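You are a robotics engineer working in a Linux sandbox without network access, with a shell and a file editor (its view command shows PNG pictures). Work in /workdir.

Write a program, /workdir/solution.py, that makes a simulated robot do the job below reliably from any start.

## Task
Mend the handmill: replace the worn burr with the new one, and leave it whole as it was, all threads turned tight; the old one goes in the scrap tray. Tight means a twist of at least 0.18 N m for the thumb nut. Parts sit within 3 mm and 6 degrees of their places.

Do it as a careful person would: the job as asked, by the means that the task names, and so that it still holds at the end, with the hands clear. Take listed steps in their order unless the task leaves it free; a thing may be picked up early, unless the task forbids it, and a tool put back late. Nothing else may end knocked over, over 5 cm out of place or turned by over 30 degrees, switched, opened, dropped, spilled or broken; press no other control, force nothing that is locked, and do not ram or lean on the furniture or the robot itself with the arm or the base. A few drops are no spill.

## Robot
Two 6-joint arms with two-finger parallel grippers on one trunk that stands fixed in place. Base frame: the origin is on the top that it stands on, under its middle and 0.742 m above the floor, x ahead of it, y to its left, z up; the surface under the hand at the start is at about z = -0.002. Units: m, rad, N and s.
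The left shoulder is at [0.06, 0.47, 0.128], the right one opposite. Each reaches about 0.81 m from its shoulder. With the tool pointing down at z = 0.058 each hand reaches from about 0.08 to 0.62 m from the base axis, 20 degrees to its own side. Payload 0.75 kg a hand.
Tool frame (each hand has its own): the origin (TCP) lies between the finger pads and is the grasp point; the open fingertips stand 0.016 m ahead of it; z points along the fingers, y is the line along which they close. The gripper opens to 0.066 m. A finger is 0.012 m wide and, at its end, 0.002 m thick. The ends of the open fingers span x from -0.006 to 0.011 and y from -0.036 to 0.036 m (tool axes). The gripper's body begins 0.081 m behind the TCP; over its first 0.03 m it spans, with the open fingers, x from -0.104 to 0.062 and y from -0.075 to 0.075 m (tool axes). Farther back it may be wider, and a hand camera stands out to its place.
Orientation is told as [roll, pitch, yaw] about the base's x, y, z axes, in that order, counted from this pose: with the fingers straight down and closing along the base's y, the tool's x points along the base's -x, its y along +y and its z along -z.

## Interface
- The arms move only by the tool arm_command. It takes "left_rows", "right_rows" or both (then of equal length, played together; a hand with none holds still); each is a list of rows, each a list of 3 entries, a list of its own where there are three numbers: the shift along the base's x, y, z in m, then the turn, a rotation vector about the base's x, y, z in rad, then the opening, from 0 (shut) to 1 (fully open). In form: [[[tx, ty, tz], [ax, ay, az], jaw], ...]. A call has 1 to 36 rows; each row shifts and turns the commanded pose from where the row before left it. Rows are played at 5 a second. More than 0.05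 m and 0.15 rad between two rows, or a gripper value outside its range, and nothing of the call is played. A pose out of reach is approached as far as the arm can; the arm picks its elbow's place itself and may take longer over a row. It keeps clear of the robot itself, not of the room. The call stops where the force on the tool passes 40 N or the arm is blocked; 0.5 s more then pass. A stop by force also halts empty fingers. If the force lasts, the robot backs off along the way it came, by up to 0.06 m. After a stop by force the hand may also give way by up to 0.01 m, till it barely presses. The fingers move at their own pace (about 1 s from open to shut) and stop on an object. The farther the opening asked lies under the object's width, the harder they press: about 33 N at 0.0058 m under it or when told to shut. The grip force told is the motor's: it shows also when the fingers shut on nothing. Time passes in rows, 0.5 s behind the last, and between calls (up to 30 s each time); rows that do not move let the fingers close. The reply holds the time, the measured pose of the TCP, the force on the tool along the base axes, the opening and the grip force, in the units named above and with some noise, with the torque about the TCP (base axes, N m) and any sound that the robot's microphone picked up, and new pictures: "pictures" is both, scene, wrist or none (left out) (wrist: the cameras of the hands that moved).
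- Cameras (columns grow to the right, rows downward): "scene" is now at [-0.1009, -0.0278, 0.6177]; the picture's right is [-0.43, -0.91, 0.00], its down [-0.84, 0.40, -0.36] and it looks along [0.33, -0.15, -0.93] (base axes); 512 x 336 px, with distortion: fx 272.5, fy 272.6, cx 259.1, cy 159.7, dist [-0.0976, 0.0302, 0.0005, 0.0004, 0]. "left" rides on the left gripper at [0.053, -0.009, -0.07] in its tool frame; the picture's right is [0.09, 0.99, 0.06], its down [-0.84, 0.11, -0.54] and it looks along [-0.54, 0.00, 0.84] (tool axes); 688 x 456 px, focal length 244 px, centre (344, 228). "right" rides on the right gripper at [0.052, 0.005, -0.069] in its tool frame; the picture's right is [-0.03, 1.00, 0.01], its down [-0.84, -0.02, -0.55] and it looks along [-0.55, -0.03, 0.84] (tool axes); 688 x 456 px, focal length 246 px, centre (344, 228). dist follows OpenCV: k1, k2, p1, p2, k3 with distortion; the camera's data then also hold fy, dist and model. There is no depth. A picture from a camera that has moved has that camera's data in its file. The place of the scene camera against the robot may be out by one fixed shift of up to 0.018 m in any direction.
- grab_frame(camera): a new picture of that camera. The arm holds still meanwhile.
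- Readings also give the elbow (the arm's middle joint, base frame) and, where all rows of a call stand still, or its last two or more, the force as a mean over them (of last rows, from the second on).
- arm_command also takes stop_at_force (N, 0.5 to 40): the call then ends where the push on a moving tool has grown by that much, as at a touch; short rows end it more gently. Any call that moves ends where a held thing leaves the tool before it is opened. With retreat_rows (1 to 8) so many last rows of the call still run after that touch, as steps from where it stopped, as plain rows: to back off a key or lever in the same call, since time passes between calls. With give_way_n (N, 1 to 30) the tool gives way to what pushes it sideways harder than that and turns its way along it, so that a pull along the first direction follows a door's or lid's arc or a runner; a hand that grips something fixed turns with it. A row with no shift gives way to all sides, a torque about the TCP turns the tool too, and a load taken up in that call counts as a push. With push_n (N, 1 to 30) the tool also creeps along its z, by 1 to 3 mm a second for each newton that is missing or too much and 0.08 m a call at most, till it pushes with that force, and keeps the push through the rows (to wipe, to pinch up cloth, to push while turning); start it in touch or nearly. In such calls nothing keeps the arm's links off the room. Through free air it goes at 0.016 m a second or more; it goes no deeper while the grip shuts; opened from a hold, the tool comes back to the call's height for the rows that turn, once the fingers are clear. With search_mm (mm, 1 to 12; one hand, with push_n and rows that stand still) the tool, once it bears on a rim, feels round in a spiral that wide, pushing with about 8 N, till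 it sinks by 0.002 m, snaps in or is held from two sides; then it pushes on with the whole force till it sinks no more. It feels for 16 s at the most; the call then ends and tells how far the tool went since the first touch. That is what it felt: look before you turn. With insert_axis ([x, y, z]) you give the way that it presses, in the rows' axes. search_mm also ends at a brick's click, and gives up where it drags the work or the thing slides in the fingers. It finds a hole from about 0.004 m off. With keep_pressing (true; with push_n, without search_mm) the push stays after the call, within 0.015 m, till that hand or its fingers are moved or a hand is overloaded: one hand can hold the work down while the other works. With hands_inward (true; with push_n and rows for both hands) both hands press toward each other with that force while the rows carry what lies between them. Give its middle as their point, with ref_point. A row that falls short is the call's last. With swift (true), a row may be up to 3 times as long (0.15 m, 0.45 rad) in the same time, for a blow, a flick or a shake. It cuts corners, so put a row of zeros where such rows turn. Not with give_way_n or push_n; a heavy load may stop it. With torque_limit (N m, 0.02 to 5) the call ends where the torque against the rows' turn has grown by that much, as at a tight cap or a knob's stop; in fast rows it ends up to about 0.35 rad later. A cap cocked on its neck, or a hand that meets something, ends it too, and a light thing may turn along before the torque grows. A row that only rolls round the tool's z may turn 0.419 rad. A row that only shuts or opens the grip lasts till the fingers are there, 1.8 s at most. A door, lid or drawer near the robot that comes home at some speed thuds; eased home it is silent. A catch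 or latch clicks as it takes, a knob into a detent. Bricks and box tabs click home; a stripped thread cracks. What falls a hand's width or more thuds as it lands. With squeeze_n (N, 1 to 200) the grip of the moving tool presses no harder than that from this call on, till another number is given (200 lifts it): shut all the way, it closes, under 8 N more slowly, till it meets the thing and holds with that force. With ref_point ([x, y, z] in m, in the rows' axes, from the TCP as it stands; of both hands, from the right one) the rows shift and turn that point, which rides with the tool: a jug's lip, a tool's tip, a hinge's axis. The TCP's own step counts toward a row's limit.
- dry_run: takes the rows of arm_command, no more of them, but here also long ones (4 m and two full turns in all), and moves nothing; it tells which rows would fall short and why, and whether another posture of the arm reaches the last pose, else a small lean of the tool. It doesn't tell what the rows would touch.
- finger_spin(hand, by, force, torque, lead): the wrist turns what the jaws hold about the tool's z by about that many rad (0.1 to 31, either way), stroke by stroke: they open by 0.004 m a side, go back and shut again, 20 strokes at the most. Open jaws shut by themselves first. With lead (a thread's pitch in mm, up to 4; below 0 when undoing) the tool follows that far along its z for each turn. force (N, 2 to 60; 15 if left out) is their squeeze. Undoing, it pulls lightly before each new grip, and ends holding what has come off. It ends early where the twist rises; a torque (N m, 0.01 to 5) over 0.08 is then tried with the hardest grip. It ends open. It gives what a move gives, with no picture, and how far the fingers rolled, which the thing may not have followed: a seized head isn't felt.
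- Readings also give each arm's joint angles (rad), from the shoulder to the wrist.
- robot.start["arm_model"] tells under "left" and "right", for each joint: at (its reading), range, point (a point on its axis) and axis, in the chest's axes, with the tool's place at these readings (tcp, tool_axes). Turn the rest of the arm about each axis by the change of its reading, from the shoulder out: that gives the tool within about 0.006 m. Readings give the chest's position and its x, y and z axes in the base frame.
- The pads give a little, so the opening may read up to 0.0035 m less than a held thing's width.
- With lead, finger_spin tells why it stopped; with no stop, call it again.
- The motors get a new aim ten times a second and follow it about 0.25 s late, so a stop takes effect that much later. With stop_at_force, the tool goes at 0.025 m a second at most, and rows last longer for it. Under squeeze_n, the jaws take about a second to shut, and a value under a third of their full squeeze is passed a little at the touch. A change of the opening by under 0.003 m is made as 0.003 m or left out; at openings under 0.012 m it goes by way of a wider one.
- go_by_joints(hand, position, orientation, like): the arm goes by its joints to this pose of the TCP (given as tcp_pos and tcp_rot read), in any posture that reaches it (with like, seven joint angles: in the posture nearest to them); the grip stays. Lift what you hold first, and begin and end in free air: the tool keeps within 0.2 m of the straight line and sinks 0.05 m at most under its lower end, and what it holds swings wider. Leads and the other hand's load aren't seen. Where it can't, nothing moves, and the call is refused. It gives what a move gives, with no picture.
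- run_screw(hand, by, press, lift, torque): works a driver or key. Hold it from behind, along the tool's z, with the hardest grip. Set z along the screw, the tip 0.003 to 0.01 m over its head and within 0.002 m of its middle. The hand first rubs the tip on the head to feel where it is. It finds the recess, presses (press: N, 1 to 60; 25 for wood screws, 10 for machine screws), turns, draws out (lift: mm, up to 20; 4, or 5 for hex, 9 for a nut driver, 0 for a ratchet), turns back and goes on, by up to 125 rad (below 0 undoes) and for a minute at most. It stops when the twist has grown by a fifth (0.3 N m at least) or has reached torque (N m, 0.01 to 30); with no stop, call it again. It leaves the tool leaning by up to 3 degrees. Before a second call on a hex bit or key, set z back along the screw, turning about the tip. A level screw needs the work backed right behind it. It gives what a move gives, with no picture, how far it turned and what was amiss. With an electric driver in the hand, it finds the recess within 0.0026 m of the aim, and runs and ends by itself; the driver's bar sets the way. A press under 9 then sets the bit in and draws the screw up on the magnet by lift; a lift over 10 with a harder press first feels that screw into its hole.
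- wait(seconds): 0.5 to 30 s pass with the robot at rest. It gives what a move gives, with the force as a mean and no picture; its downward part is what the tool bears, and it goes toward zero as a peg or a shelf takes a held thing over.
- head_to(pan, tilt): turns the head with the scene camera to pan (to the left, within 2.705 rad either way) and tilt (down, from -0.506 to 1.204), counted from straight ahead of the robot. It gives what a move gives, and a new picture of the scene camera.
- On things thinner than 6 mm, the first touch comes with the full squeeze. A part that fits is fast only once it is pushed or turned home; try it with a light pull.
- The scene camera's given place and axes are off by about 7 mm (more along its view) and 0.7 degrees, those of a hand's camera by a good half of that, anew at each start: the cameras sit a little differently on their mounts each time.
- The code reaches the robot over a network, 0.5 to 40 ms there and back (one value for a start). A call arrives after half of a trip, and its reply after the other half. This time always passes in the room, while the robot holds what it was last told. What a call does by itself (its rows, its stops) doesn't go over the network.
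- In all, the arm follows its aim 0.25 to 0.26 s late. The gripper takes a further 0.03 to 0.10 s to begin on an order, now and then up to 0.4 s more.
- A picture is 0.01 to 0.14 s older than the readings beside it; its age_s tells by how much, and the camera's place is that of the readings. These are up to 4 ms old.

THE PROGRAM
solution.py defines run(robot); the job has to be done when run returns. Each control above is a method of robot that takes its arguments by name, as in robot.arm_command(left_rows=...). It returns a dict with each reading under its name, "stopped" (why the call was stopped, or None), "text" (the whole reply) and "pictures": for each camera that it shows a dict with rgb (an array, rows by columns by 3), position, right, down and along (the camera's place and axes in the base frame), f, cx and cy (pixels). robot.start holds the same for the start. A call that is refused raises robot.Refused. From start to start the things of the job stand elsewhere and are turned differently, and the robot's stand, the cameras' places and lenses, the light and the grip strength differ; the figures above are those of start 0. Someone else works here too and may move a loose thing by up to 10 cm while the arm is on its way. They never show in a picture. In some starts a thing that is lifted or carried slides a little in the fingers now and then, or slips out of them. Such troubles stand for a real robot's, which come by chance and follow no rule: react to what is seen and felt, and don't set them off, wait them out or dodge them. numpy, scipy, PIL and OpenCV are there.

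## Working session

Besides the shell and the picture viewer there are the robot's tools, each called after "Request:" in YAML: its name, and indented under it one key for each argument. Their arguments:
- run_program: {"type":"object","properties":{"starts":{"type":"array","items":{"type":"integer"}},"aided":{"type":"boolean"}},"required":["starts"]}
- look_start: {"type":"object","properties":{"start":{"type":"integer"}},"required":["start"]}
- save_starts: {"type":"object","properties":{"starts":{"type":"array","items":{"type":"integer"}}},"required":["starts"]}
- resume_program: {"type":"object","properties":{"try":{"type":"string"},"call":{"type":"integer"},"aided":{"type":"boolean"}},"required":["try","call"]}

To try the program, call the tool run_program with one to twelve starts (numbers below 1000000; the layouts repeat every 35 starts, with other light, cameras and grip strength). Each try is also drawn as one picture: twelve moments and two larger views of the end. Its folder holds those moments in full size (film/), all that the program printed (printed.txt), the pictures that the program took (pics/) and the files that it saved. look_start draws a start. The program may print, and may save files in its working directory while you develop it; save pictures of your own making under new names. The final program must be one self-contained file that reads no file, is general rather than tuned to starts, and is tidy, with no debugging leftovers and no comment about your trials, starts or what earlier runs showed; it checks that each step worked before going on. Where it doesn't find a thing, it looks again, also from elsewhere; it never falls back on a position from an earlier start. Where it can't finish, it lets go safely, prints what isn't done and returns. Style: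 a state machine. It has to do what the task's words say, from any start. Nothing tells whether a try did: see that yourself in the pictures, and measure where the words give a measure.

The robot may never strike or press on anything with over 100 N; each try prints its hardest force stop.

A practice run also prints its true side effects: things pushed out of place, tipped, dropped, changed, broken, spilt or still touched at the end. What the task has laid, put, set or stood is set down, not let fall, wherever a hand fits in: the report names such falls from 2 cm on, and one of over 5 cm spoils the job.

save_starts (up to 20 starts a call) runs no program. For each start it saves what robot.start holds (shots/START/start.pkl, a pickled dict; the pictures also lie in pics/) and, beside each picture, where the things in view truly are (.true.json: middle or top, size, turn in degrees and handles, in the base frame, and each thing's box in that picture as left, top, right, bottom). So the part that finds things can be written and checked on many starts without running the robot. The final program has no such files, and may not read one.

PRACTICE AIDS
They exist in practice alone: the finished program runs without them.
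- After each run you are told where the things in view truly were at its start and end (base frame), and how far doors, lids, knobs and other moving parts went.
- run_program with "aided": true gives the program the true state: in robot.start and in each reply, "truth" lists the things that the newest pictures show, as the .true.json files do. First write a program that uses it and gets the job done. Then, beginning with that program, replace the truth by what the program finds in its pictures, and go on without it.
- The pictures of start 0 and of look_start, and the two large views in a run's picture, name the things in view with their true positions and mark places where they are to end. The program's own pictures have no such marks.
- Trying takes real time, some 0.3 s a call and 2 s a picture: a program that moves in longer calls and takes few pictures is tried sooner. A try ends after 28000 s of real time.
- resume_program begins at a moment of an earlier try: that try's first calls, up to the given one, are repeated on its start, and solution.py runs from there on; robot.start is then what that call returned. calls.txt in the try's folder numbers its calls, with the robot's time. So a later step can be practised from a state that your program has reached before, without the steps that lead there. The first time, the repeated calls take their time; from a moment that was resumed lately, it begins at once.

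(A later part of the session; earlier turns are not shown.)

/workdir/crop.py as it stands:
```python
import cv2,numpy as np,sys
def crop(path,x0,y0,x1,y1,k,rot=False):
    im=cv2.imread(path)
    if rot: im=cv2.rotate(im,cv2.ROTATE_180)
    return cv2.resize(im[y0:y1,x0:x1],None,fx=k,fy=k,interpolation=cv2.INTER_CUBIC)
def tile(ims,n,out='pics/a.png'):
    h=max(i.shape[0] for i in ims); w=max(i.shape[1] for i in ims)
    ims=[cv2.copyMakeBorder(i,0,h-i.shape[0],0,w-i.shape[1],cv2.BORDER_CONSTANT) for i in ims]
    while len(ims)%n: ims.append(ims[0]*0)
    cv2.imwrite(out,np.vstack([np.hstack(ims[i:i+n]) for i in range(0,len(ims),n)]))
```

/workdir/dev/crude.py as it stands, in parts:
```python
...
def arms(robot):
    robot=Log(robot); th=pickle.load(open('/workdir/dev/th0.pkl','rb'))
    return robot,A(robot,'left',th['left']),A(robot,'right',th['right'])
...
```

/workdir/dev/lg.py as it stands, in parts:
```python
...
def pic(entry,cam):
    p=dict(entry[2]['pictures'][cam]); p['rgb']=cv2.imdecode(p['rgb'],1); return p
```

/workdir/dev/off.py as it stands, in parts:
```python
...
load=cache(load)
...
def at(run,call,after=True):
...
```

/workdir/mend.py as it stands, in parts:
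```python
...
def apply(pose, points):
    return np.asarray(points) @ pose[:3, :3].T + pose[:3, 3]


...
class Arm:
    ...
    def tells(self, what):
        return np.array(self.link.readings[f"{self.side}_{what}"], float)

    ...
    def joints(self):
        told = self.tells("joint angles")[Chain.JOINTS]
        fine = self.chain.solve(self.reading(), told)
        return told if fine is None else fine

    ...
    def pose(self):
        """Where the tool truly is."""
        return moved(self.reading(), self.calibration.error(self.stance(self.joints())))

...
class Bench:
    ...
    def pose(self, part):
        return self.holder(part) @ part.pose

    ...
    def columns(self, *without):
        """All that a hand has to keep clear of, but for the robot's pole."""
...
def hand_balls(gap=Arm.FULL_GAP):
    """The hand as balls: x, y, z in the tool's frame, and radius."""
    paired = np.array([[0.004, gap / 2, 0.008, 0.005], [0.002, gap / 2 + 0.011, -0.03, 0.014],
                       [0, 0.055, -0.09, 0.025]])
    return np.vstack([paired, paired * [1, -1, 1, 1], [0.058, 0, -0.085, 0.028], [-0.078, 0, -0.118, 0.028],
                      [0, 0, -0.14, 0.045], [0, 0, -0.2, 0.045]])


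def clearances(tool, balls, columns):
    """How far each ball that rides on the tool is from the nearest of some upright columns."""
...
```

Request:
run_program:
  starts: [126,127,128,129,130,131,132,133,134,135,137,138]
  aided: true

```text
start 126: the program ran to its end; ended at 875 s after 501 calls; force stops 0; side effects: none; picture: runs/045_start126/film.png
truly, at the start (base frame, m): new burr middle [0.186, -0.313, 0.0], turned -7.0 degrees; runner with its shaft middle [0.165, 0.049, 0.123], turned -86.0 degrees; brass hopper middle [0.165, 0.049, 0.104], turned -86.0 degrees; crank middle [0.168, 0.009, 0.172], turned -86.0 degrees; thumb nut middle [0.165, 0.049, 0.174], turned 160.0 degrees; scrap tray top [0.236, -0.172, -0.002], turned 83.0 degrees; leaflet middle [0.403, 0.293, 0.131], turned -70.0 degrees; scrap tray middle [0.236, -0.172, 0.005], turned 83.0 degrees; sealed herb jar middle [0.555, -0.297, 0.064], turned -96.0 degrees; sealed herb jar middle [0.558, -0.137, 0.064], turned -135.0 degrees
truly, at the end (base frame, m): runner with its shaft middle [0.165, 0.05, 0.123], turned -84.0 degrees; brass hopper middle [0.165, 0.048, 0.104], turned -86.0 degrees; crank middle [0.168, 0.011, 0.174], turned -85.0 degrees; thumb nut middle [0.165, 0.049, 0.172], turned 13.0 degrees; worn burr middle [0.234, -0.172, 0.004], turned 1.0 degrees; scrap tray top [0.236, -0.172, -0.002], turned 83.0 degrees; leaflet middle [0.403, 0.293, 0.131], turned -70.0 degrees; scrap tray middle [0.236, -0.172, 0.005], turned 83.0 degrees; sealed herb jar middle [0.555, -0.297, 0.064], turned -96.0 degrees
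The thumb nut took a twist of 0.33 N m.
The handmill is mended.

start 127: the program ran to its end; ended at 927 s after 509 calls; force stops 0; side effects: none; picture: runs/045_start127/film.png
truly, at the start (base frame, m): new burr middle [0.282, -0.25, 0.002], turned 72.0 degrees; runner with its shaft middle [0.196, 0.054, 0.132], turned -85.0 degrees; brass hopper middle [0.196, 0.054, 0.112], turned -85.0 degrees; crank middle [0.2, 0.013, 0.187], turned -85.0 degrees; thumb nut middle [0.196, 0.054, 0.184], turned -85.0 degrees; scrap tray top [0.333, -0.092, -0.001], turned 80.0 degrees; scrap tray middle [0.333, -0.092, 0.006], turned 80.0 degrees; leaflet middle [0.462, 0.378, 0.131], turned -85.0 degrees; sealed herb jar middle [0.599, -0.109, 0.069], turned -113.0 degrees
truly, at the end (base frame, m): runner with its shaft middle [0.196, 0.054, 0.132], turned -84.0 degrees; brass hopper middle [0.197, 0.053, 0.112], turned -86.0 degrees; crank middle [0.199, 0.013, 0.186], turned -86.0 degrees; thumb nut middle [0.196, 0.054, 0.184], turned 118.0 degrees; worn burr middle [0.335, -0.093, 0.006], turned 15.0 degrees; scrap tray top [0.333, -0.092, -0.001], turned 80.0 degrees; leaflet middle [0.462, 0.378, 0.131], turned -85.0 degrees
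The thumb nut took a twist of 0.32 N m.
The handmill is mended.

start 128: the program ran to its end; ended at 976 s after 532 calls; force stops 0; side effects: none; picture: runs/045_start128/film.png
truly, at the start (base frame, m): new burr middle [0.161, -0.077, 0.003], turned 115.0 degrees; runner with its shaft middle [0.154, 0.065, 0.128], turned -96.0 degrees; brass hopper middle [0.154, 0.065, 0.108], turned -96.0 degrees; crank middle [0.149, 0.024, 0.178], turned -96.0 degrees; thumb nut middle [0.154, 0.065, 0.18], turned 22.0 degrees; scrap tray top [0.105, -0.28, 0.001], turned 98.0 degrees; sealed herb jar middle [0.483, -0.2, 0.067], turned -138.0 degrees; leaflet middle [0.464, 0.226, 0.123], turned -88.0 degrees; sealed herb jar middle [0.474, -0.315, 0.067], turned -74.0 degrees; scrap tray middle [0.105, -0.28, 0.007], turned 98.0 degrees; sealed herb jar middle [0.431, -0.425, 0.067], turned -99.0 degrees
truly, at the end (base frame, m): runner with its shaft middle [0.154, 0.064, 0.128], turned -96.0 degrees; brass hopper middle [0.154, 0.063, 0.108], turned -96.0 degrees; crank middle [0.149, 0.025, 0.18], turned -98.0 degrees; thumb nut middle [0.154, 0.065, 0.178], turned 87.0 degrees; worn burr middle [0.106, -0.278, 0.007], turned 15.0 degrees; scrap tray top [0.105, -0.28, 0.001], turned 98.0 degrees; sealed herb jar middle [0.431, -0.425, 0.067], turned -99.0 degrees; leaflet middle [0.464, 0.226, 0.123], turned -88.0 degrees; scrap tray middle [0.105, -0.28, 0.007], turned 98.0 degrees; sealed herb jar middle [0.474, -0.315, 0.067], turned -74.0 degrees; sealed herb jar middle [0.483, -0.2, 0.067], turned -138.0 degrees
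The thumb nut took a twist of 0.34 N m.
The handmill is mended.

start 129: the program ran to its end; ended at 953 s after 511 calls; force stops 0; side effects: none; picture: runs/045_start129/film.png
truly, at the start (base frame, m): new burr middle [0.215, -0.184, 0.002], turned -81.0 degrees; runner with its shaft middle [0.154, 0.042, 0.137], turned -90.0 degrees; brass hopper middle [0.154, 0.042, 0.116], turned -90.0 degrees; crank middle [0.154, -0.002, 0.193], turned -90.0 degrees; thumb nut middle [0.154, 0.042, 0.192], turned 51.0 degrees; scrap tray top [0.046, -0.295, -0.001], turned -95.0 degrees; leaflet middle [0.351, 0.347, 0.121], turned -69.0 degrees; sealed herb jar middle [0.498, -0.183, 0.065], turned -152.0 degrees; sealed herb jar middle [0.491, -0.321, 0.065], turned -89.0 degrees; scrap tray middle [0.046, -0.295, 0.006], turned -95.0 degrees; sealed herb jar middle [0.504, -0.471, 0.065], turned -52.0 degrees
truly, at the end (base frame, m): runner with its shaft middle [0.154, 0.041, 0.137], turned 1.0 degrees; brass hopper middle [0.154, 0.04, 0.116], turned -91.0 degrees; crank middle [0.154, -0.001, 0.194], turned -90.0 degrees; thumb nut middle [0.154, 0.042, 0.192], turned 116.0 degrees; worn burr middle [0.048, -0.291, 0.006], turned 149.0 degrees; scrap tray top [0.046, -0.295, -0.001], turned -95.0 degrees; leaflet middle [0.351, 0.347, 0.121], turned -69.0 degrees; scrap tray middle [0.046, -0.295, 0.006], turned -95.0 degrees; sealed herb jar middle [0.491, -0.321, 0.065], turned -89.0 degrees; sealed herb jar middle [0.504, -0.471, 0.065], turned -52.0 degrees
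Trouble: the runner is not where it was.
The thumb nut took a twist of 0.32 N m.
The handmill is mended.

start 130: the program ran to its end; ended at 934 s after 508 calls; force stops 0; side effects: none; picture: runs/045_start130/film.png
truly, at the start (base frame, m): new burr middle [0.118, -0.17, 0.0], turned 84.0 degrees; runner with its shaft middle [0.154, 0.054, 0.122], turned -95.0 degrees; brass hopper middle [0.154, 0.054, 0.103], turned -95.0 degrees; crank middle [0.151, 0.014, 0.173], turned -95.0 degrees; thumb nut middle [0.154, 0.054, 0.173], turned 56.0 degrees; scrap tray top [0.21, -0.354, -0.002], turned 76.0 degrees; leaflet middle [0.374, 0.325, 0.121], turned -110.0 degrees; sealed herb jar middle [0.471, -0.189, 0.063], turned -135.0 degrees; scrap tray middle [0.21, -0.354, 0.004], turned 76.0 degrees; sealed herb jar middle [0.501, -0.347, 0.063], turned -90.0 degrees; sealed herb jar middle [0.46, -0.455, 0.063], turned -90.0 degrees
truly, at the end (base frame, m): runner with its shaft middle [0.155, 0.054, 0.122], turned -95.0 degrees; brass hopper middle [0.155, 0.053, 0.103], turned -96.0 degrees; crank middle [0.151, 0.015, 0.174], turned -96.0 degrees; thumb nut middle [0.154, 0.054, 0.172], turned -148.0 degrees; worn burr middle [0.21, -0.356, 0.004], turned -45.0 degrees; scrap tray top [0.21, -0.353, -0.002], turned 76.0 degrees; leaflet middle [0.374, 0.325, 0.121], turned -110.0 degrees; scrap tray middle [0.21, -0.353, 0.004], turned 76.0 degrees; sealed herb jar middle [0.46, -0.455, 0.063], turned -90.0 degrees; sealed herb jar middle [0.501, -0.347, 0.063], turned -90.0 degrees; sealed herb jar middle [0.471, -0.189, 0.063], turned -135.0 degrees
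The thumb nut took a twist of 0.33 N m.
The handmill is mended.

start 131: the program ran to its end; ended at 1119 s after 619 calls; force stops 0; side effects: none; picture: runs/045_start131/film.png
truly, at the start (base frame, m): new burr middle [0.153, -0.072, 0.006], turned 84.0 degrees; runner with its shaft middle [0.157, 0.058, 0.128], turned -92.0 degrees; brass hopper middle [0.157, 0.058, 0.109], turned -92.0 degrees; crank middle [0.156, 0.017, 0.177], turned -92.0 degrees; thumb nut middle [0.157, 0.058, 0.18], turned -149.0 degrees; scrap tray top [0.215, -0.344, 0.004], turned -119.0 degrees; leaflet middle [0.407, 0.367, 0.136], turned -77.0 degrees; scrap tray middle [0.215, -0.344, 0.01], turned -119.0 degrees; sealed herb jar middle [0.522, -0.283, 0.072], turned -83.0 degrees; sealed herb jar middle [0.54, -0.163, 0.072], turned -63.0 degrees; sealed herb jar middle [0.494, -0.41, 0.072], turned -66.0 degrees
truly, at the end (base frame, m): runner with its shaft middle [0.157, 0.059, 0.128], turned 179.0 degrees; brass hopper middle [0.158, 0.057, 0.109], turned -92.0 degrees; crank middle [0.156, 0.02, 0.18], turned -92.0 degrees; thumb nut middle [0.157, 0.058, 0.178], turned 110.0 degrees; worn burr middle [0.215, -0.346, 0.01], turned -47.0 degrees; scrap tray top [0.215, -0.344, 0.004], turned -119.0 degrees; leaflet middle [0.407, 0.367, 0.136], turned -77.0 degrees; scrap tray middle [0.215, -0.344, 0.01], turned -119.0 degrees; sealed herb jar middle [0.494, -0.41, 0.072], turned -66.0 degrees; sealed herb jar middle [0.522, -0.283, 0.072], turned -83.0 degrees
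Trouble: the runner slipped out of the fingers.
Trouble: the runner does not come up.
Trouble: the runner does not come up.
Trouble: the runner does not come up.
Trouble: the runner does not come up.
Trouble: the runner does not come up.
Trouble: the crank slipped out of the fingers.
The thumb nut took a twist of 0.32 N m.
The handmill is mended.

start 132: the program ran to its end; ended at 1006 s after 540 calls; force stops 0; side effects: none; picture: runs/045_start132/film.png
truly, at the start (base frame, m): new burr middle [0.224, -0.129, 0.002], turned 10.0 degrees; runner with its shaft middle [0.188, 0.061, 0.129], turned -84.0 degrees; brass hopper middle [0.188, 0.061, 0.109], turned -84.0 degrees; crank middle [0.193, 0.019, 0.179], turned -84.0 degrees; thumb nut middle [0.188, 0.061, 0.182], turned -178.0 degrees; scrap tray top [0.121, -0.283, 0.0], turned -74.0 degrees; leaflet middle [0.475, 0.335, 0.132], turned -85.0 degrees; scrap tray middle [0.121, -0.283, 0.007], turned -74.0 degrees; sealed herb jar middle [0.584, -0.105, 0.068], turned -80.0 degrees; sealed herb jar middle [0.59, -0.306, 0.068], turned -115.0 degrees
truly, at the end (base frame, m): runner with its shaft middle [0.187, 0.06, 0.129], turned 97.0 degrees; brass hopper middle [0.188, 0.059, 0.109], turned -85.0 degrees; crank middle [0.192, 0.02, 0.182], turned -84.0 degrees; thumb nut middle [0.188, 0.061, 0.18], turned -64.0 degrees; worn burr middle [0.119, -0.282, 0.006], turned 31.0 degrees; scrap tray top [0.121, -0.283, 0.0], turned -74.0 degrees; leaflet middle [0.475, 0.335, 0.132], turned -85.0 degrees; scrap tray middle [0.121, -0.283, 0.007], turned -74.0 degrees
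Trouble: the runner did not stay where it was put.
The thumb nut took a twist of 0.32 N m.
The handmill is mended.

start 133: the program ran to its end; ended at 1100 s after 602 calls; force stops 0; side effects: none; picture: runs/045_start133/film.png
truly, at the start (base frame, m): new burr middle [-0.003, -0.319, 0.006], turned 125.0 degrees; runner with its shaft middle [0.127, 0.067, 0.14], turned -94.0 degrees; brass hopper middle [0.127, 0.067, 0.119], turned -94.0 degrees; crank middle [0.123, 0.024, 0.198], turned -94.0 degrees; thumb nut middle [0.127, 0.067, 0.195], turned -94.0 degrees; scrap tray top [0.186, -0.096, 0.003], turned 177.0 degrees; leaflet middle [0.358, 0.31, 0.141], turned -99.0 degrees; sealed herb jar middle [0.465, -0.196, 0.075], turned -105.0 degrees; scrap tray middle [0.186, -0.096, 0.01], turned 177.0 degrees; sealed herb jar middle [0.431, -0.324, 0.075], turned -67.0 degrees
truly, at the end (base frame, m): runner with its shaft middle [0.127, 0.066, 0.14], turned -94.0 degrees; brass hopper middle [0.128, 0.067, 0.119], turned -95.0 degrees; crank middle [0.123, 0.023, 0.197], turned -96.0 degrees; thumb nut middle [0.127, 0.067, 0.195], turned -13.0 degrees; worn burr middle [0.184, -0.092, 0.01], turned -106.0 degrees; scrap tray top [0.186, -0.096, 0.003], turned 177.0 degrees; leaflet middle [0.358, 0.31, 0.141], turned -99.0 degrees; sealed herb jar middle [0.431, -0.324, 0.075], turned -67.0 degrees; sealed herb jar middle [0.417, -0.482, 0.075], turned -113.0 degrees; sealed herb jar middle [0.465, -0.196, 0.075], turned -105.0 degrees
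Trouble: the hopper is not where it was.
The thumb nut took a twist of 0.32 N m.
The handmill is mended.

start 134: the program ran to its end; ended at 939 s after 492 calls; force stops 0; side effects: none; picture: runs/045_start134/film.png
truly, at the start (base frame, m): new burr middle [0.365, -0.06, 0.0], turned -128.0 degrees; runner with its shaft middle [0.173, 0.051, 0.127], turned -85.0 degrees; brass hopper middle [0.173, 0.051, 0.107], turned -85.0 degrees; crank middle [0.177, 0.009, 0.177], turned -85.0 degrees; thumb nut middle [0.173, 0.051, 0.181], turned -86.0 degrees; scrap tray top [0.245, -0.353, -0.002], turned -58.0 degrees; leaflet middle [0.404, 0.323, 0.129], turned -83.0 degrees; scrap tray middle [0.245, -0.353, 0.005], turned -58.0 degrees; sealed herb jar middle [0.557, -0.138, 0.066], turned -62.0 degrees; sealed herb jar middle [0.567, -0.3, 0.066], turned -59.0 degrees
truly, at the end (base frame, m): runner with its shaft middle [0.173, 0.05, 0.127], turned -84.0 degrees; brass hopper middle [0.173, 0.049, 0.107], turned -87.0 degrees; crank middle [0.177, 0.01, 0.18], turned -85.0 degrees; thumb nut middle [0.173, 0.051, 0.178], turned -109.0 degrees; worn burr middle [0.243, -0.357, 0.004], turned 60.0 degrees; scrap tray top [0.245, -0.353, -0.002], turned -58.0 degrees; leaflet middle [0.404, 0.323, 0.129], turned -83.0 degrees; scrap tray middle [0.245, -0.353, 0.005], turned -58.0 degrees
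The thumb nut took a twist of 0.40 N m.
The handmill is mended.

start 135: the program ran to its end; ended at 1033 s after 572 calls; force stops 0; side effects: none; picture: runs/045_start135/film.png
truly, at the start (base frame, m): new burr middle [0.352, -0.332, 0.002], turned -47.0 degrees; runner with its shaft middle [0.197, 0.021, 0.123], turned -95.0 degrees; brass hopper middle [0.197, 0.021, 0.104], turned -95.0 degrees; crank middle [0.194, -0.018, 0.174], turned -95.0 degrees; thumb nut middle [0.197, 0.021, 0.172], turned -95.0 degrees; scrap tray top [0.024, -0.301, 0.0], turned -83.0 degrees; sealed herb jar middle [0.49, -0.383, 0.068], turned -135.0 degrees; sealed herb jar middle [0.543, -0.24, 0.068], turned -49.0 degrees; sealed herb jar middle [0.503, -0.511, 0.068], turned -101.0 degrees; leaflet middle [0.513, 0.22, 0.121], turned -97.0 degrees; scrap tray middle [0.024, -0.301, 0.007], turned -83.0 degrees
truly, at the end (base frame, m): runner with its shaft middle [0.197, 0.021, 0.123], turned -93.0 degrees; brass hopper middle [0.196, 0.021, 0.104], turned -96.0 degrees; crank middle [0.194, -0.018, 0.174], turned -95.0 degrees; thumb nut middle [0.197, 0.021, 0.172], turned 99.0 degrees; worn burr middle [0.023, -0.302, 0.006], turned 151.0 degrees; scrap tray top [0.024, -0.301, 0.0], turned -83.0 degrees; sealed herb jar middle [0.49, -0.383, 0.068], turned -135.0 degrees; scrap tray middle [0.024, -0.301, 0.007], turned -83.0 degrees; sealed herb jar middle [0.503, -0.511, 0.068], turned -101.0 degrees; leaflet middle [0.513, 0.22, 0.121], turned -97.0 degrees
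The thumb nut took a twist of 0.32 N m.
The handmill is mended.

start 137: the program ran to its end; ended at 1015 s after 569 calls; force stops 0; side effects: none; picture: runs/045_start137/film.png
truly, at the start (base frame, m): new burr middle [0.225, -0.12, 0.005], turned 163.0 degrees; runner with its shaft middle [0.145, 0.074, 0.137], turned -92.0 degrees; brass hopper middle [0.145, 0.074, 0.116], turned -92.0 degrees; crank middle [0.143, 0.03, 0.189], turned -92.0 degrees; thumb nut middle [0.145, 0.074, 0.192], turned 177.0 degrees; scrap tray top [0.015, -0.265, 0.003], turned -80.0 degrees; leaflet middle [0.407, 0.374, 0.142], turned -91.0 degrees; sealed herb jar middle [0.45, -0.196, 0.074], turned -61.0 degrees; sealed herb jar middle [0.483, -0.312, 0.074], turned -70.0 degrees; scrap tray middle [0.015, -0.265, 0.009], turned -80.0 degrees
truly, at the end (base frame, m): runner with its shaft middle [0.144, 0.074, 0.137], turned 89.0 degrees; brass hopper middle [0.144, 0.073, 0.116], turned -93.0 degrees; crank middle [0.143, 0.032, 0.192], turned -93.0 degrees; thumb nut middle [0.145, 0.074, 0.19], turned -66.0 degrees; worn burr middle [0.016, -0.265, 0.009], turned 167.0 degrees; scrap tray top [0.015, -0.265, 0.003], turned -80.0 degrees; leaflet middle [0.407, 0.374, 0.142], turned -91.0 degrees; sealed herb jar middle [0.483, -0.312, 0.074], turned -70.0 degrees; sealed herb jar middle [0.45, -0.196, 0.074], turned -61.0 degrees; sealed herb jar middle [0.511, -0.453, 0.074], turned -14.0 degrees; scrap tray middle [0.015, -0.265, 0.009], turned -80.0 degrees
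Trouble: the worn burr slipped out of the fingers.
Trouble: the runner slipped out of the fingers.
The thumb nut took a twist of 0.32 N m.
The handmill is mended.

start 138: the program ran to its end; ended at 885 s after 487 calls; force stops 0; side effects: none; picture: runs/045_start138/film.png
truly, at the start (base frame, m): new burr middle [0.222, -0.186, 0.006], turned 136.0 degrees; runner with its shaft middle [0.151, 0.06, 0.133], turned -91.0 degrees; brass hopper middle [0.151, 0.06, 0.113], turned -91.0 degrees; crank middle [0.15, 0.019, 0.186], turned -91.0 degrees; thumb nut middle [0.151, 0.06, 0.185], turned 62.0 degrees; scrap tray top [0.085, -0.206, 0.003], turned -82.0 degrees; sealed herb jar middle [0.486, -0.194, 0.077], turned -124.0 degrees; sealed herb jar middle [0.475, -0.315, 0.077], turned -90.0 degrees; leaflet middle [0.469, 0.29, 0.132], turned -89.0 degrees; scrap tray middle [0.085, -0.206, 0.01], turned -82.0 degrees; sealed herb jar middle [0.506, -0.437, 0.077], turned -75.0 degrees
truly, at the end (base frame, m): runner with its shaft middle [0.151, 0.059, 0.133], turned -92.0 degrees; brass hopper middle [0.151, 0.059, 0.113], turned -91.0 degrees; crank middle [0.149, 0.019, 0.187], turned -93.0 degrees; thumb nut middle [0.151, 0.06, 0.185], turned -45.0 degrees; worn burr middle [0.086, -0.206, 0.01], turned 165.0 degrees; scrap tray top [0.085, -0.206, 0.003], turned -82.0 degrees; leaflet middle [0.469, 0.29, 0.132], turned -89.0 degrees; sealed herb jar middle [0.475, -0.315, 0.077], turned -90.0 degrees; sealed herb jar middle [0.506, -0.437, 0.077], turned -75.0 degrees; scrap tray middle [0.085, -0.206, 0.01], turned -82.0 degrees; sealed herb jar middle [0.486, -0.194, 0.077], turned -124.0 degrees
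The thumb nut took a twist of 0.34 N m.
The handmill is mended.
```

```bash
cd /workdir; grep -n -m3 "RECOVER" runs/045_start131/trace.txt; grep -n "RECOVER" runs/045_start131/trace.txt | cut -c1-60; grep -n "RECOVER" runs/045_start132/trace.txt | cut -c1-60
```

```text
147:180 RECOVER runner clock 379.0 cpu 66 wall 527
164:197 RECOVER runner clock 417.1 cpu 76 wall 568
168:199 RECOVER runner clock 420.2 cpu 76 wall 571
147:180 RECOVER runner clock 379.0 cpu 66 wall 527
164:197 RECOVER runner clock 417.1 cpu 76 wall 568
168:199 RECOVER runner clock 420.2 cpu 76 wall 571
172:201 RECOVER runner clock 423.3 cpu 76 wall 573
176:203 RECOVER runner clock 426.5 cpu 76 wall 576
180:205 RECOVER runner clock 429.6 cpu 76 wall 579
375:458 RECOVER crank clock 836.0 cpu 124 wall 976
163:205 RECOVER runner clock 419.7 cpu 68 wall 561
```

```bash
cd /workdir; sed -n 135,195p runs/045_start131/trace.txt | tr -s ' ' | cut -c1-190; echo; sed -n 145,175p runs/045_start132/trace.txt | tr -s ' '| cut -c1-190
```

```text
171 mill r q0.68 raw [-0.9 7.8 3.3 -0.5 -0.1 -0.5] took [-0.8 1.3 0.7 -0.8 -0. -0.8] unit 0.979 yaw -91.5 [155.3 59.8 -1.5]
171 runner on the mill q0.73 d [ 2.2 2.8 11.1 -0.1 0.4 0.5] [-0.9 -0. -0.2] r[-0.1 -0.1 0.6] ERR [ 0.1 -0.1 -0. ] yaw 1 tilt 0/0
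172 settle 1 [ 0.4 4.7 -2.2 -1.1 0.3 0.4]
173 shut 0.0224 30.8
173 LIFT runner clock 360.4 cpu 63 wall 502
174 push [-20.7 1.9 -4.2 -1.2 -1.8 -5.7] F [ 0. -2.5 -5.7] h 197.2
175 settle 1 [-13.7 1.9 -2.9 -1.7 -1.1 -1.4]
176 mill r q0.75 raw [ 2.8 -1.1 1.3 -0.9 -0.1 -0.9] took [ 1. 0.3 0. -0.3 0.2 -0.3] unit 0.979 yaw -91.5 [155.5 59.7 -1.6]
176 runner in a hand q0.70 d [36.2 -0.9 15.6 -0. 2.2 -0.4] [23.8 -0.3 51.4] r[179.8 26.1 -1.3] ERR [-0.7 0.9 -0.3] yaw 2 tilt 1/1
176 slide runner [ -3.1 -44.3 -20.6 -2.2 0. -1. ]
176 PARK runner clock 365.9 cpu 63 wall 510
180 ! ['stopped in row 14 (right hand): the held thing left the tool; the commanded pose is now the measured one']
180 RECOVER runner clock 379.0 cpu 66 wall 527
182 push [ 10.3 -22.8 -3. 1.8 2.5 4.5] F [ 1.9 2.4 -0.6] h 37.4
182 SEEK runner clock 382.3 cpu 66 wall 529
182 face right 0.321 -0.144
184 cand runner [(0.3, array([300. , -77.7, -1.1]), 0)] ([0.305, -0.056, 0.017], 103)
184 cand runner [] ([0.305, -0.056, 0.017], 103)
184 cand runner [(0.73, array([299. , -91.6, 23.6]), 102), (0.71, array([299.3, -91.4, 23.3]), 103)] ([0.305, -0.056, 0.017], 103)
184 APPROACH runner clock 384.7 cpu 74 wall 545
188 runner on the table q0.72 d [-19. 22.7 -42.4 -0.9 -2.8 -0.2] [298.1 -94.4 23.4] r[103.7 -0.7 171.8] ERR [ 0.2 -0.5 -1.8] yaw 4 tilt 104/103
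188 TAKE runner clock 405.5 cpu 76 wall 559
189 settle 1 [ 1.9 5.7 -9.5 -1.2 -0.4 -2.3]
191 runner on the table q0.68 d [ 26. 147.3 -36.9 -0.4 0.9 0.7] [297.8 -93.6 24.1] r[103.6 -9.3 169.7] ERR [-0.1 0.4 -0.9] yaw 2 tilt 103/103
194 settle 3 [-2.4 1.2 -0.2 0.2 -0.5 1.1]
195 shut 0.0222 31.0
195 LIFT runner clock 414.0 cpu 76 wall 565
196 push [ 25.6 12.5 -0.7 -1.3 4. -15.9] F [-0.1 0.3 -6.3] h 49.9
197 push [ 0.6 -4.2 -0.2 0.4 -0.2 -0.8] F [ 0.5 0.9 -0.8] h 49.0
197 RECOVER runner clock 417.1 cpu 76 wall 568
197 LIFT runner clock 417.1 cpu 76 wall 568
198 push [ 27.6 14.4 -2.4 -1.8 3.7 -17.3] F [ 0.9 -1.8 -5.5] h 71.2
199 push [ 5. -0.5 2. -0.1 1.6 -3. ] F [ 1.9 -1.9 -1.1] h 67.9
199 RECOVER runner clock 420.2 cpu 76 wall 571
199 LIFT runner clock 420.2 cpu 76 wall 571
200 push [ 25. 11.8 -0.8 -1.5 4.7 -15.3] F [ 0.8 -0.9 -6.1] h 92.2
201 push [17.6 6.3 6.5 -1.7 4.4 -9.6] F [ 3.5 -5. -2.6] h 81.8
201 RECOVER runner clock 423.3 cpu 76 wall 573
201 LIFT runner clock 423.3 cpu 76 wall 573
202 push [ 29.7 10.4 6.8 -0.6 4.5 -17.1] F [ 0.2 -1.1 -5.7] h 104.1
203 push [10.9 -3.3 1.4 0.1 2.1 -5. ] F [ 1. -1. -3.1] h 98.5
203 RECOVER runner clock 426.5 cpu 76 wall 576
203 LIFT runner clock 426.5 cpu 76 wall 576
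204 push [ 28.4 10.2 5.8 0.2 4.6 -14.2] F [ 1. -1. -5.6] h 123.9
205 push [ 7. -2.3 8.9 0.8 0.9 -3.9] F [ 1.7 -4.3 -1.9] h 119.6
205 RECOVER runner clock 429.6 cpu 76 wall 579
205 LIFT runner clock 429.6 cpu 76 wall 579
206 push [ 31.1 8.1 8.5 0.6 4.7 -13.4] F [ 0.3 -0.9 -5.2] h 145.6
208 settle 2 [12.1 6.9 5.2 -0.2 2.6 -4.1]
209 runner in a hand q0.66 d [ 1.9 16.1 -2.5 0.1 -0.1 -0.2] [-32.8 0.4 23.2] r[-111.3 0.7 -90.5] ERR [ 0.6 1.1 -0.9] yaw 1 tilt 93/93
209 slide runner [11.9 0.4 -8.3 2. 0.2 1.9]
209 PARK runner clock 434.4 cpu 76 wall 584
212 runner in a hand q0.74 d [-20.9 2. 66.9 -0.2 0.2 0.3] [-32.5 0.7 23.1] r[-111.8 4.3 -92.2] ERR [-0.6 1.6 -0.4] yaw -1 tilt 19/19
212 slide runner [ 74.8 9. -37.9 2.2 -0.3 1.4]
214 settle 2 [ 1.4 -6.7 -0.2 0.1 0.3 1. ]
215 push [-0.2 0.1 -0.1 -0.6 -0.6 0.7] F [-3.8 3.1 -0.3] h 13.8
216 push [-0.7 2.1 2.9 -0.4 -1.1 0.4] F [-3.6 2.6 -1.8] h 11.0
217 push [-0.8 2.2 1. -0.5 -0.8 1. ] F [-2.4 1.8 -1.4] h 9.1
218 push [-4.7 -0.7 1.4 -0.1 -1.7 1.6] F [ 0.3 0.8 -0.2] h 7.1
219 push [-5.3 -0.9 1.2 0. -1.6 4. ] F [-3.5 4.5 1.5] h 7.0
220 push [-16.7 9. 2.3 0.4 -1.2 6.2] F [ 5.2 -3.7 7.4] h 6.7

187 settle 2 [ 0.8 -4.9 7.5 -0. 0.4 -0.4]
188 shut 0.0215 33.1
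188 LIFT runner clock 385.6 cpu 62 wall 513
189 push [-14.3 2.5 -8. 0.5 -1.4 -5.8] F [-1.2 -3.3 -6.9] h 197.3
191 settle 2 [ -3.8 -1.4 -11.9 1.4 -0.3 -1.8]
192 mill r q0.83 raw [ 0.4 -2.8 4.1 -1. -0.1 -0.2] took [ 0.1 0.1 0.8 -0.4 -0.1 -0.1] unit 1.010 yaw -84.1 [189.6 58.8 -3.6]
192 runner in a hand q0.69 d [ 39.5 -16.6 90.3 0.9 2. -0.1] [26.7 -0.1 53. ] r[170.3 24.6 -22.2] ERR [ 0.9 1. -0.7] yaw -3 tilt 2/2
192 slide runner [-42. -40.9 -79.1 -0.1 0.3 -0.4]
192 PARK runner clock 392.3 cpu 63 wall 522
197 runner in a hand q0.68 d [-1.2 1.7 35.4 0. -0. -0.1] [26.7 -0.1 53.1] r[169.3 24.3 -24.5] ERR [-0.7 -0.8 -0.4] yaw -1 tilt 0/0
197 slide runner [ -58.8 -38.9 -110.3 -0.2 0.3 -0.3]
199 settle 2 [ 14.3 -27.7 1.1 3.1 2.4 10.6]
200 push [ 24.5 -32.7 -2.9 4.3 2.9 11.6] F [-3.8 -1.1 19.5] h 16.5
201 push [ 1.9 -1.1 -0.5 0.1 0. -0.4] F [ 0.7 -0.2 7.2] h 16.1
201 RELEASE runner clock 413.9 cpu 67 wall 555
202 push [ 0. 0. 0. 0. -0. 0.] F [0.4 0.5 6.7] h 16.1
204 CHECK runner clock 419.7 cpu 68 wall 560
205 runner on the table q0.27 d [0. 0. 0. 0. 0. 0.] [ 406.4 -259.6 12.6] r[ 0.9 2.3 -120.2] ERR [ 3.3 2.6 15.5] yaw -0 tilt 2/0
205 RECOVER runner clock 419.7 cpu 68 wall 561
207 push [-4.6 2.8 -8.6 0.1 -0.5 -0.8] F [ 0. 0.4 -3.3] h 16.1
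207 SEEK runner clock 422.8 cpu 68 wall 563
207 face right 0.405 -0.261
209 cand runner [(0.62, array([ 401.5, -263.7, -4.9]), 0), (0.29, array([ 574.7, -129. , -8.6]), 0)] ([0.4, -0.261, 0.039], 0)
209 cand runner [(0.38, array([ 412.8, -263.4, 25.3]), 99), (0.38, array([ 382.8, -267.6, 27.6]), 106)] ([0.4, -0.261, 0.039], 0)
209 cand runner [(0.33, array([ 422. , -261.2, 25.7]), 103), (0.31, array([ 414.3, -255.2, 26.1]), 108)] ([0.4, -0.261, 0.039], 0)
209 APPROACH runner clock 425.1 cpu 75 wall 575
215 runner on the table q0.74 d [ 6.1 -4.8 -4.6 -0.9 -0.3 -0.4] [ 400.6 -264. -5.3] r[-0.1 -0.2 59.8] ERR [-1.2 -0.9 -2.4] yaw -0 tilt 0/0
215 TAKE runner clock 444.9 cpu 76 wall 587
216 settle 1 [-4.9 -0.3 7.1 -0.6 -0.1 -1.1]
218 runner on the table q0.78 d [-2.3 1.2 -1.8 -0.1 0.2 0.8] [ 400.5 -263.8 -4.5] r[-0.1 -0.1 59.6] ERR [-1.3 -0.6 -1.6] yaw -0 tilt 0/0
219 settle 1 [ 2.7 0.4 0.5 -0.3 0.2 -0.5]
```

```bash
cd /workdir; ls runs/045_start132/ runs/045_start132/film; sed -n 193,206p runs/045_start132/calls.txt | cut -c1-220; cat dev/off.py; cat dev/lg.py; cat tr.py; cat o.py
```

```text
runs/045_start132/:
calls.txt
ck.pkl
film
film.png
log.pkl
pics
printed.txt
solution.py
trace.txt
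views.pkl

runs/045_start132/film:
00_0s.png
01_36s.png
02_77s.png
03_118s.png
04_173s.png
05_245s.png
06_356s.png
07_482s.png
08_631s.png
09_740s.png
10_874s.png
11_1006s.png
193 393.8 s head_to
194 399.1 s arm_command
195 404.6 s arm_command
196 408.0 s arm_command
197 408.1 s grab_frame
198 409.8 s arm_command
199 411.0 s arm_command
200 412.9 s arm_command
201 413.9 s arm_command
202 414.8 s arm_command
203 416.8 s arm_command
204 419.7 s arm_command
205 419.8 s grab_frame
206 421.0 s arm_command
"""offline: at(run,call) -> job with that call's readings, view"""
import sys; sys.path.insert(0,'/workdir/dev'); sys.path.insert(0,'/workdir')
from lg import *; from base import truth
import mend; from mend import *
from functools import cache
np.set_printoptions(precision=1,suppress=True,linewidth=190)
load=cache(load)
@cache
def cks(run):
    f=open(sorted(glob.glob('/workdir/runs/'+run.rstrip('/')+'*'))[0]+'/ck.pkl','rb'); out=[]
    while True:
        try: out.append(pickle.load(f))
        except EOFError: return out
def at(run,call,after=True):
    import copy
    L=load(run); c=([c for c in cks(run) if c[0]>=call]+cks(run)[-1:])[0] if after else [c for c in cks(run) if c[0]<call][-1]
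    job=copy.deepcopy(c[2]); b=job.bench; j=call
    for p,q in zip(b.parts,make_parts()):
        p.hold=next((g for g,h in zip(q.holds,getattr(p,'holds',())) if h is p.hold),p.hold or q.hold)
        for k,v in vars(q).items():
            if k not in('landmark','place','pose','side','tipped','missed','hold'): setattr(p,k,v)
    for pl in job.pilots.values(): pl.shunned=getattr(pl,'shunned',[])
    while 'left_tcp_pos' not in L[j][2]: j-=1
    b.link.readings=L[j][2]; view=None
    if L[call][2].get('pictures'):
        side=list(L[call][2]['pictures'])[0]; P=pic(L[call],side)
        view=View(P,b.scene_error@camera_pose(P) if side=='scene' else b.arms[side].pose()@b.arms[side].camera)
    return job,b,view
import pickle,cv2,numpy as np,glob
def load(run):
    out=[]
    if not run.startswith('/'): run=sorted(glob.glob('/workdir/runs/'+run.rstrip('/')+'*'))[0]
    f=open(run+'/log.pkl','rb')
    while True:
        try: out.append(pickle.load(f))
        except EOFError: break
    return out
def pic(entry,cam):
    p=dict(entry[2]['pictures'][cam]); p['rgb']=cv2.imdecode(p['rgb'],1); return p
import sys; sys.path.insert(0,'/workdir/dev')
from lg import *
from base import truth
# usage: tr.py run from to name...   prints truth where it changes
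L=load(sys.argv[1]); last=None
for i in range(int(sys.argv[2]),min(int(sys.argv[3]),len(L))):
    r=L[i][2]
    s=[(n,[round(x*1e3) for x in t['centre']],t['yaw'],t['tilt']) for n in sys.argv[4:] for t in [truth(r,n)] if t]
    if s and s!=last: print(i,L[i][0][:4],s); last=s
import sys; sys.path.insert(0,'/workdir/dev')
from lg import *; from crop import tile
# usage: o.py run cols size idx:tag ...   (outline overlays; tag '-' prefix = no dots)
run=sorted(glob.glob('/workdir/runs/'+sys.argv[1]+'*'))[0]; L=load(run); V=[]; f=open(run+'/views.pkl','rb')
while True:
    try: V.append(pickle.load(f))
    except EOFError: break
S=int(sys.argv[3]); ims=[]
for a in sys.argv[4:]:
    i,tag=a.split(':'); i=int(i); v=[x for x in V if x[0]==i and tag.lstrip('-') in x[1]][-1]; px=v[3]
    j=i
    while not L[j][2].get('pictures'): j-=1
    im=pic(L[j],list(L[j][2]['pictures'])[0])['rgb'][:,:,::-1]; c=(px.max(0)+px.min(0))/2; h=(px.max(0)-px.min(0)).max()*0.7; k=S/2/h
    M=np.array([[-k,0,S/2+k*c[0]],[0,-k,S/2+k*c[1]]]); im=cv2.warpAffine((255*(im/255)**0.8).astype(np.uint8),M,(S,S),flags=cv2.INTER_CUBIC)
    for p in (px@M[:,:2].T+M[:,2]) if tag[0]!='-' else []: cv2.circle(im,tuple(np.rint(p*8).astype(int)),10,(255,255,0),-1,cv2.LINE_AA,3)
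    cv2.putText(im,f'{a} {v[2]:.2f}',(3,14),0,0.5,(0,255,255)); ims.append(im)
tile(ims,int(sys.argv[2]),'/workdir/pics/a.png')
```

View /workdir/runs/045_start132/film.png

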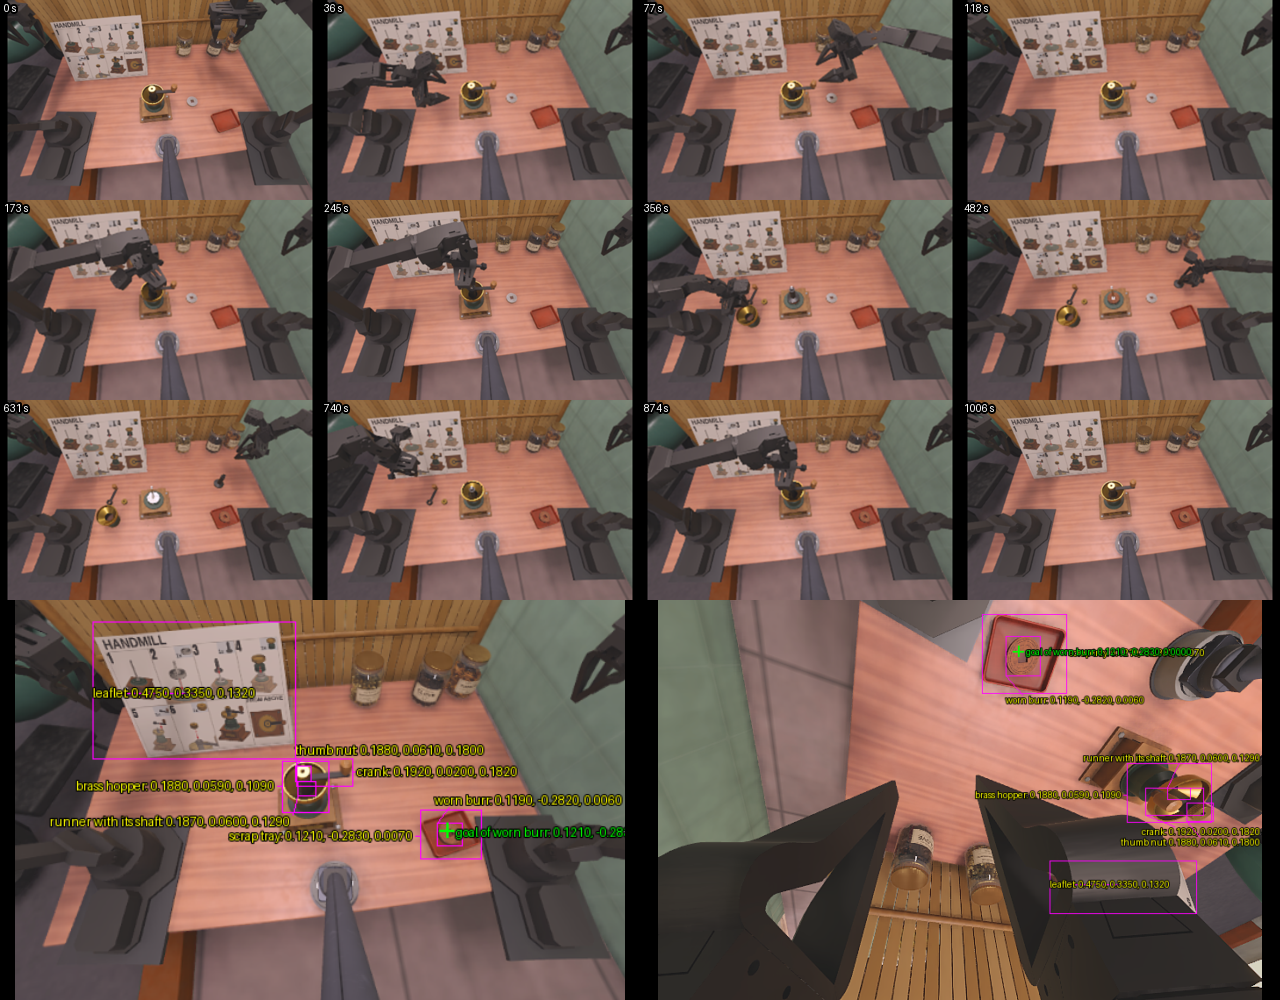

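```bash
cd /workdir; cat > /tmp/k1.py <<'E'
import sys; sys.path.insert(0,'/workdir/dev')
from off import *
from crop import tile
np.set_printoptions(precision=3,suppress=True,linewidth=200)
R='045_start132'; L=load(R)
for n in range(195,206):
    job,b,v=at(R,n); a=b.arms['right']; T=a.pose()
    print(n,L[n][0],T[:3,3],'z',T[:3,2],'x',T[:3,0],a.joints(),a.tells('ft_force'),a.tells('moment'))
job,b,v=at(R,200,False); a=b.arms['right']; T=a.pose()
balls=hand_balls(0.022); print(np.c_[balls,apply(T,balls[:,:3]),clearances(T,balls,b.columns())])
for n in (197,205): print([(t['name'],t['centre'],t.get('size'),t.get('foot_top_z')) for t in L[n][2]['truth'] if 'jar' in t['name'] or 'runner' in t['name']])
tile([pic(L[n],'right')['rgb'][::-1,::-1,::-1].copy() for n in (197,205)],2,'/workdir/pics/a.png')
E
python3 /tmp/k1.py
```

```text
195 arm_command [ 0.402 -0.263  0.271] z [ 0.337  0.294 -0.895] x [-0.682 -0.579 -0.447] [ 0.496 -0.157  1.672  0.12   1.173 -0.205] [ 3.8  3.3 -0.7] [-0.05  0.02 -0.07]
196 arm_command [ 0.398 -0.264  0.088] z [ 0.339  0.292 -0.894] x [-0.677 -0.584 -0.448] [ 0.504 -0.015  2.154  0.193  0.552 -0.319] [ 0.9 -0.1 -0.6] [-0.06  0.09  0.  ]
197 grab_frame [ 0.398 -0.264  0.088] z [ 0.339  0.292 -0.894] x [-0.677 -0.584 -0.448] [ 0.504 -0.015  2.154  0.193  0.552 -0.319] [ 0.9 -0.1 -0.6] [-0.06  0.09  0.  ]
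198 arm_command [ 0.403 -0.262  0.077] z [ 0.37   0.287 -0.883] x [-0.692 -0.548 -0.469] [ 0.515  0.013  2.174  0.167  0.474 -0.253] [-2.  -2.9 10.7] [-0.1   0.21  0.04]
199 arm_command [ 0.403 -0.261  0.076] z [ 0.376  0.285 -0.881] x [-0.694 -0.544 -0.472] [ 0.519  0.014  2.176  0.155  0.466 -0.235] [-5.  -3.6 17. ] [-0.07  0.19  0.06]
200 arm_command [ 0.404 -0.261  0.072] z [ 0.382  0.293 -0.877] x [-0.693 -0.536 -0.481] [ 0.516  0.023  2.185  0.176  0.439 -0.252] [-3.8 -1.1 19.5] [0.11 0.22 0.06]
201 arm_command [ 0.405 -0.261  0.072] z [ 0.383  0.294 -0.876] x [-0.693 -0.535 -0.483] [ 0.515  0.023  2.187  0.18   0.435 -0.255] [ 0.7 -0.2  7.2] [-0.19  0.09  0.  ]
202 arm_command [ 0.405 -0.261  0.072] z [ 0.383  0.294 -0.876] x [-0.693 -0.535 -0.483] [ 0.515  0.023  2.187  0.18   0.435 -0.255] [0.4 0.5 6.7] [-0.19  0.12  0.05]
203 arm_command [ 0.404 -0.261  0.072] z [ 0.381  0.291 -0.878] x [-0.693 -0.538 -0.479] [ 0.516  0.024  2.185  0.173  0.44  -0.251] [-1.2 -0.2  0.2] [ 0.01 -0.04  0.  ]
204 arm_command [ 0.404 -0.263  0.125] z [ 0.373  0.28  -0.885] x [-0.702 -0.539 -0.466] [ 0.513 -0.071  2.089  0.117  0.643 -0.188] [-0.1 -0.7 -3.1] [ 0.03 -0.06  0.03]
205 grab_frame [ 0.404 -0.263  0.125] z [ 0.373  0.28  -0.885] x [-0.702 -0.539 -0.466] [ 0.513 -0.071  2.089  0.117  0.643 -0.188] [-0.1 -0.7 -3.1] [ 0.03 -0.06  0.03]
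[[ 0.004  0.011  0.008  0.005  0.398 -0.252  0.063  0.186]
 [ 0.002  0.022 -0.03   0.014  0.378 -0.253  0.098  0.176]
 [ 0.     0.055 -0.09   0.025  0.336 -0.244  0.151  0.168]
 [ 0.004 -0.011  0.008  0.005  0.411 -0.269  0.064  0.206]
 [ 0.002 -0.022 -0.03   0.014  0.405 -0.288  0.098  0.215]
 [ 0.    -0.055 -0.09   0.025  0.404 -0.331  0.151  0.228]
 [ 0.058  0.    -0.085  0.028  0.332 -0.317  0.119  0.147]
 [-0.078  0.    -0.118  0.028  0.413 -0.254  0.213  0.256]
 [ 0.     0.    -0.14   0.045  0.351 -0.302  0.195  0.197]
 [ 0.     0.    -0.2    0.045  0.328 -0.319  0.248  0.197]]
[('runner with its shaft', [0.397, -0.261, 0.071], [0.055, 0.055, 0.085], [0.028, 0.114]), ('sealed herb jar', [0.59, -0.306, 0.068], [0.097, 0.097, 0.144], [-0.004, 0.14]), ('sealed herb jar', [0.584, -0.105, 0.068], [0.097, 0.097, 0.144], [-0.004, 0.14]), ('sealed herb jar', [0.63, -0.429, 0.068], [0.097, 0.097, 0.144], [-0.004, 0.14])]
[('runner with its shaft', [0.4, -0.261, 0.039], [0.055, 0.055, 0.085], [-0.004, 0.081]), ('sealed herb jar', [0.59, -0.306, 0.068], [0.097, 0.097, 0.144], [-0.004, 0.14]), ('sealed herb jar', [0.584, -0.105, 0.068], [0.097, 0.097, 0.144], [-0.004, 0.14]), ('sealed herb jar', [0.63, -0.429, 0.068], [0.097, 0.097, 0.144], [-0.004, 0.14])]
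```

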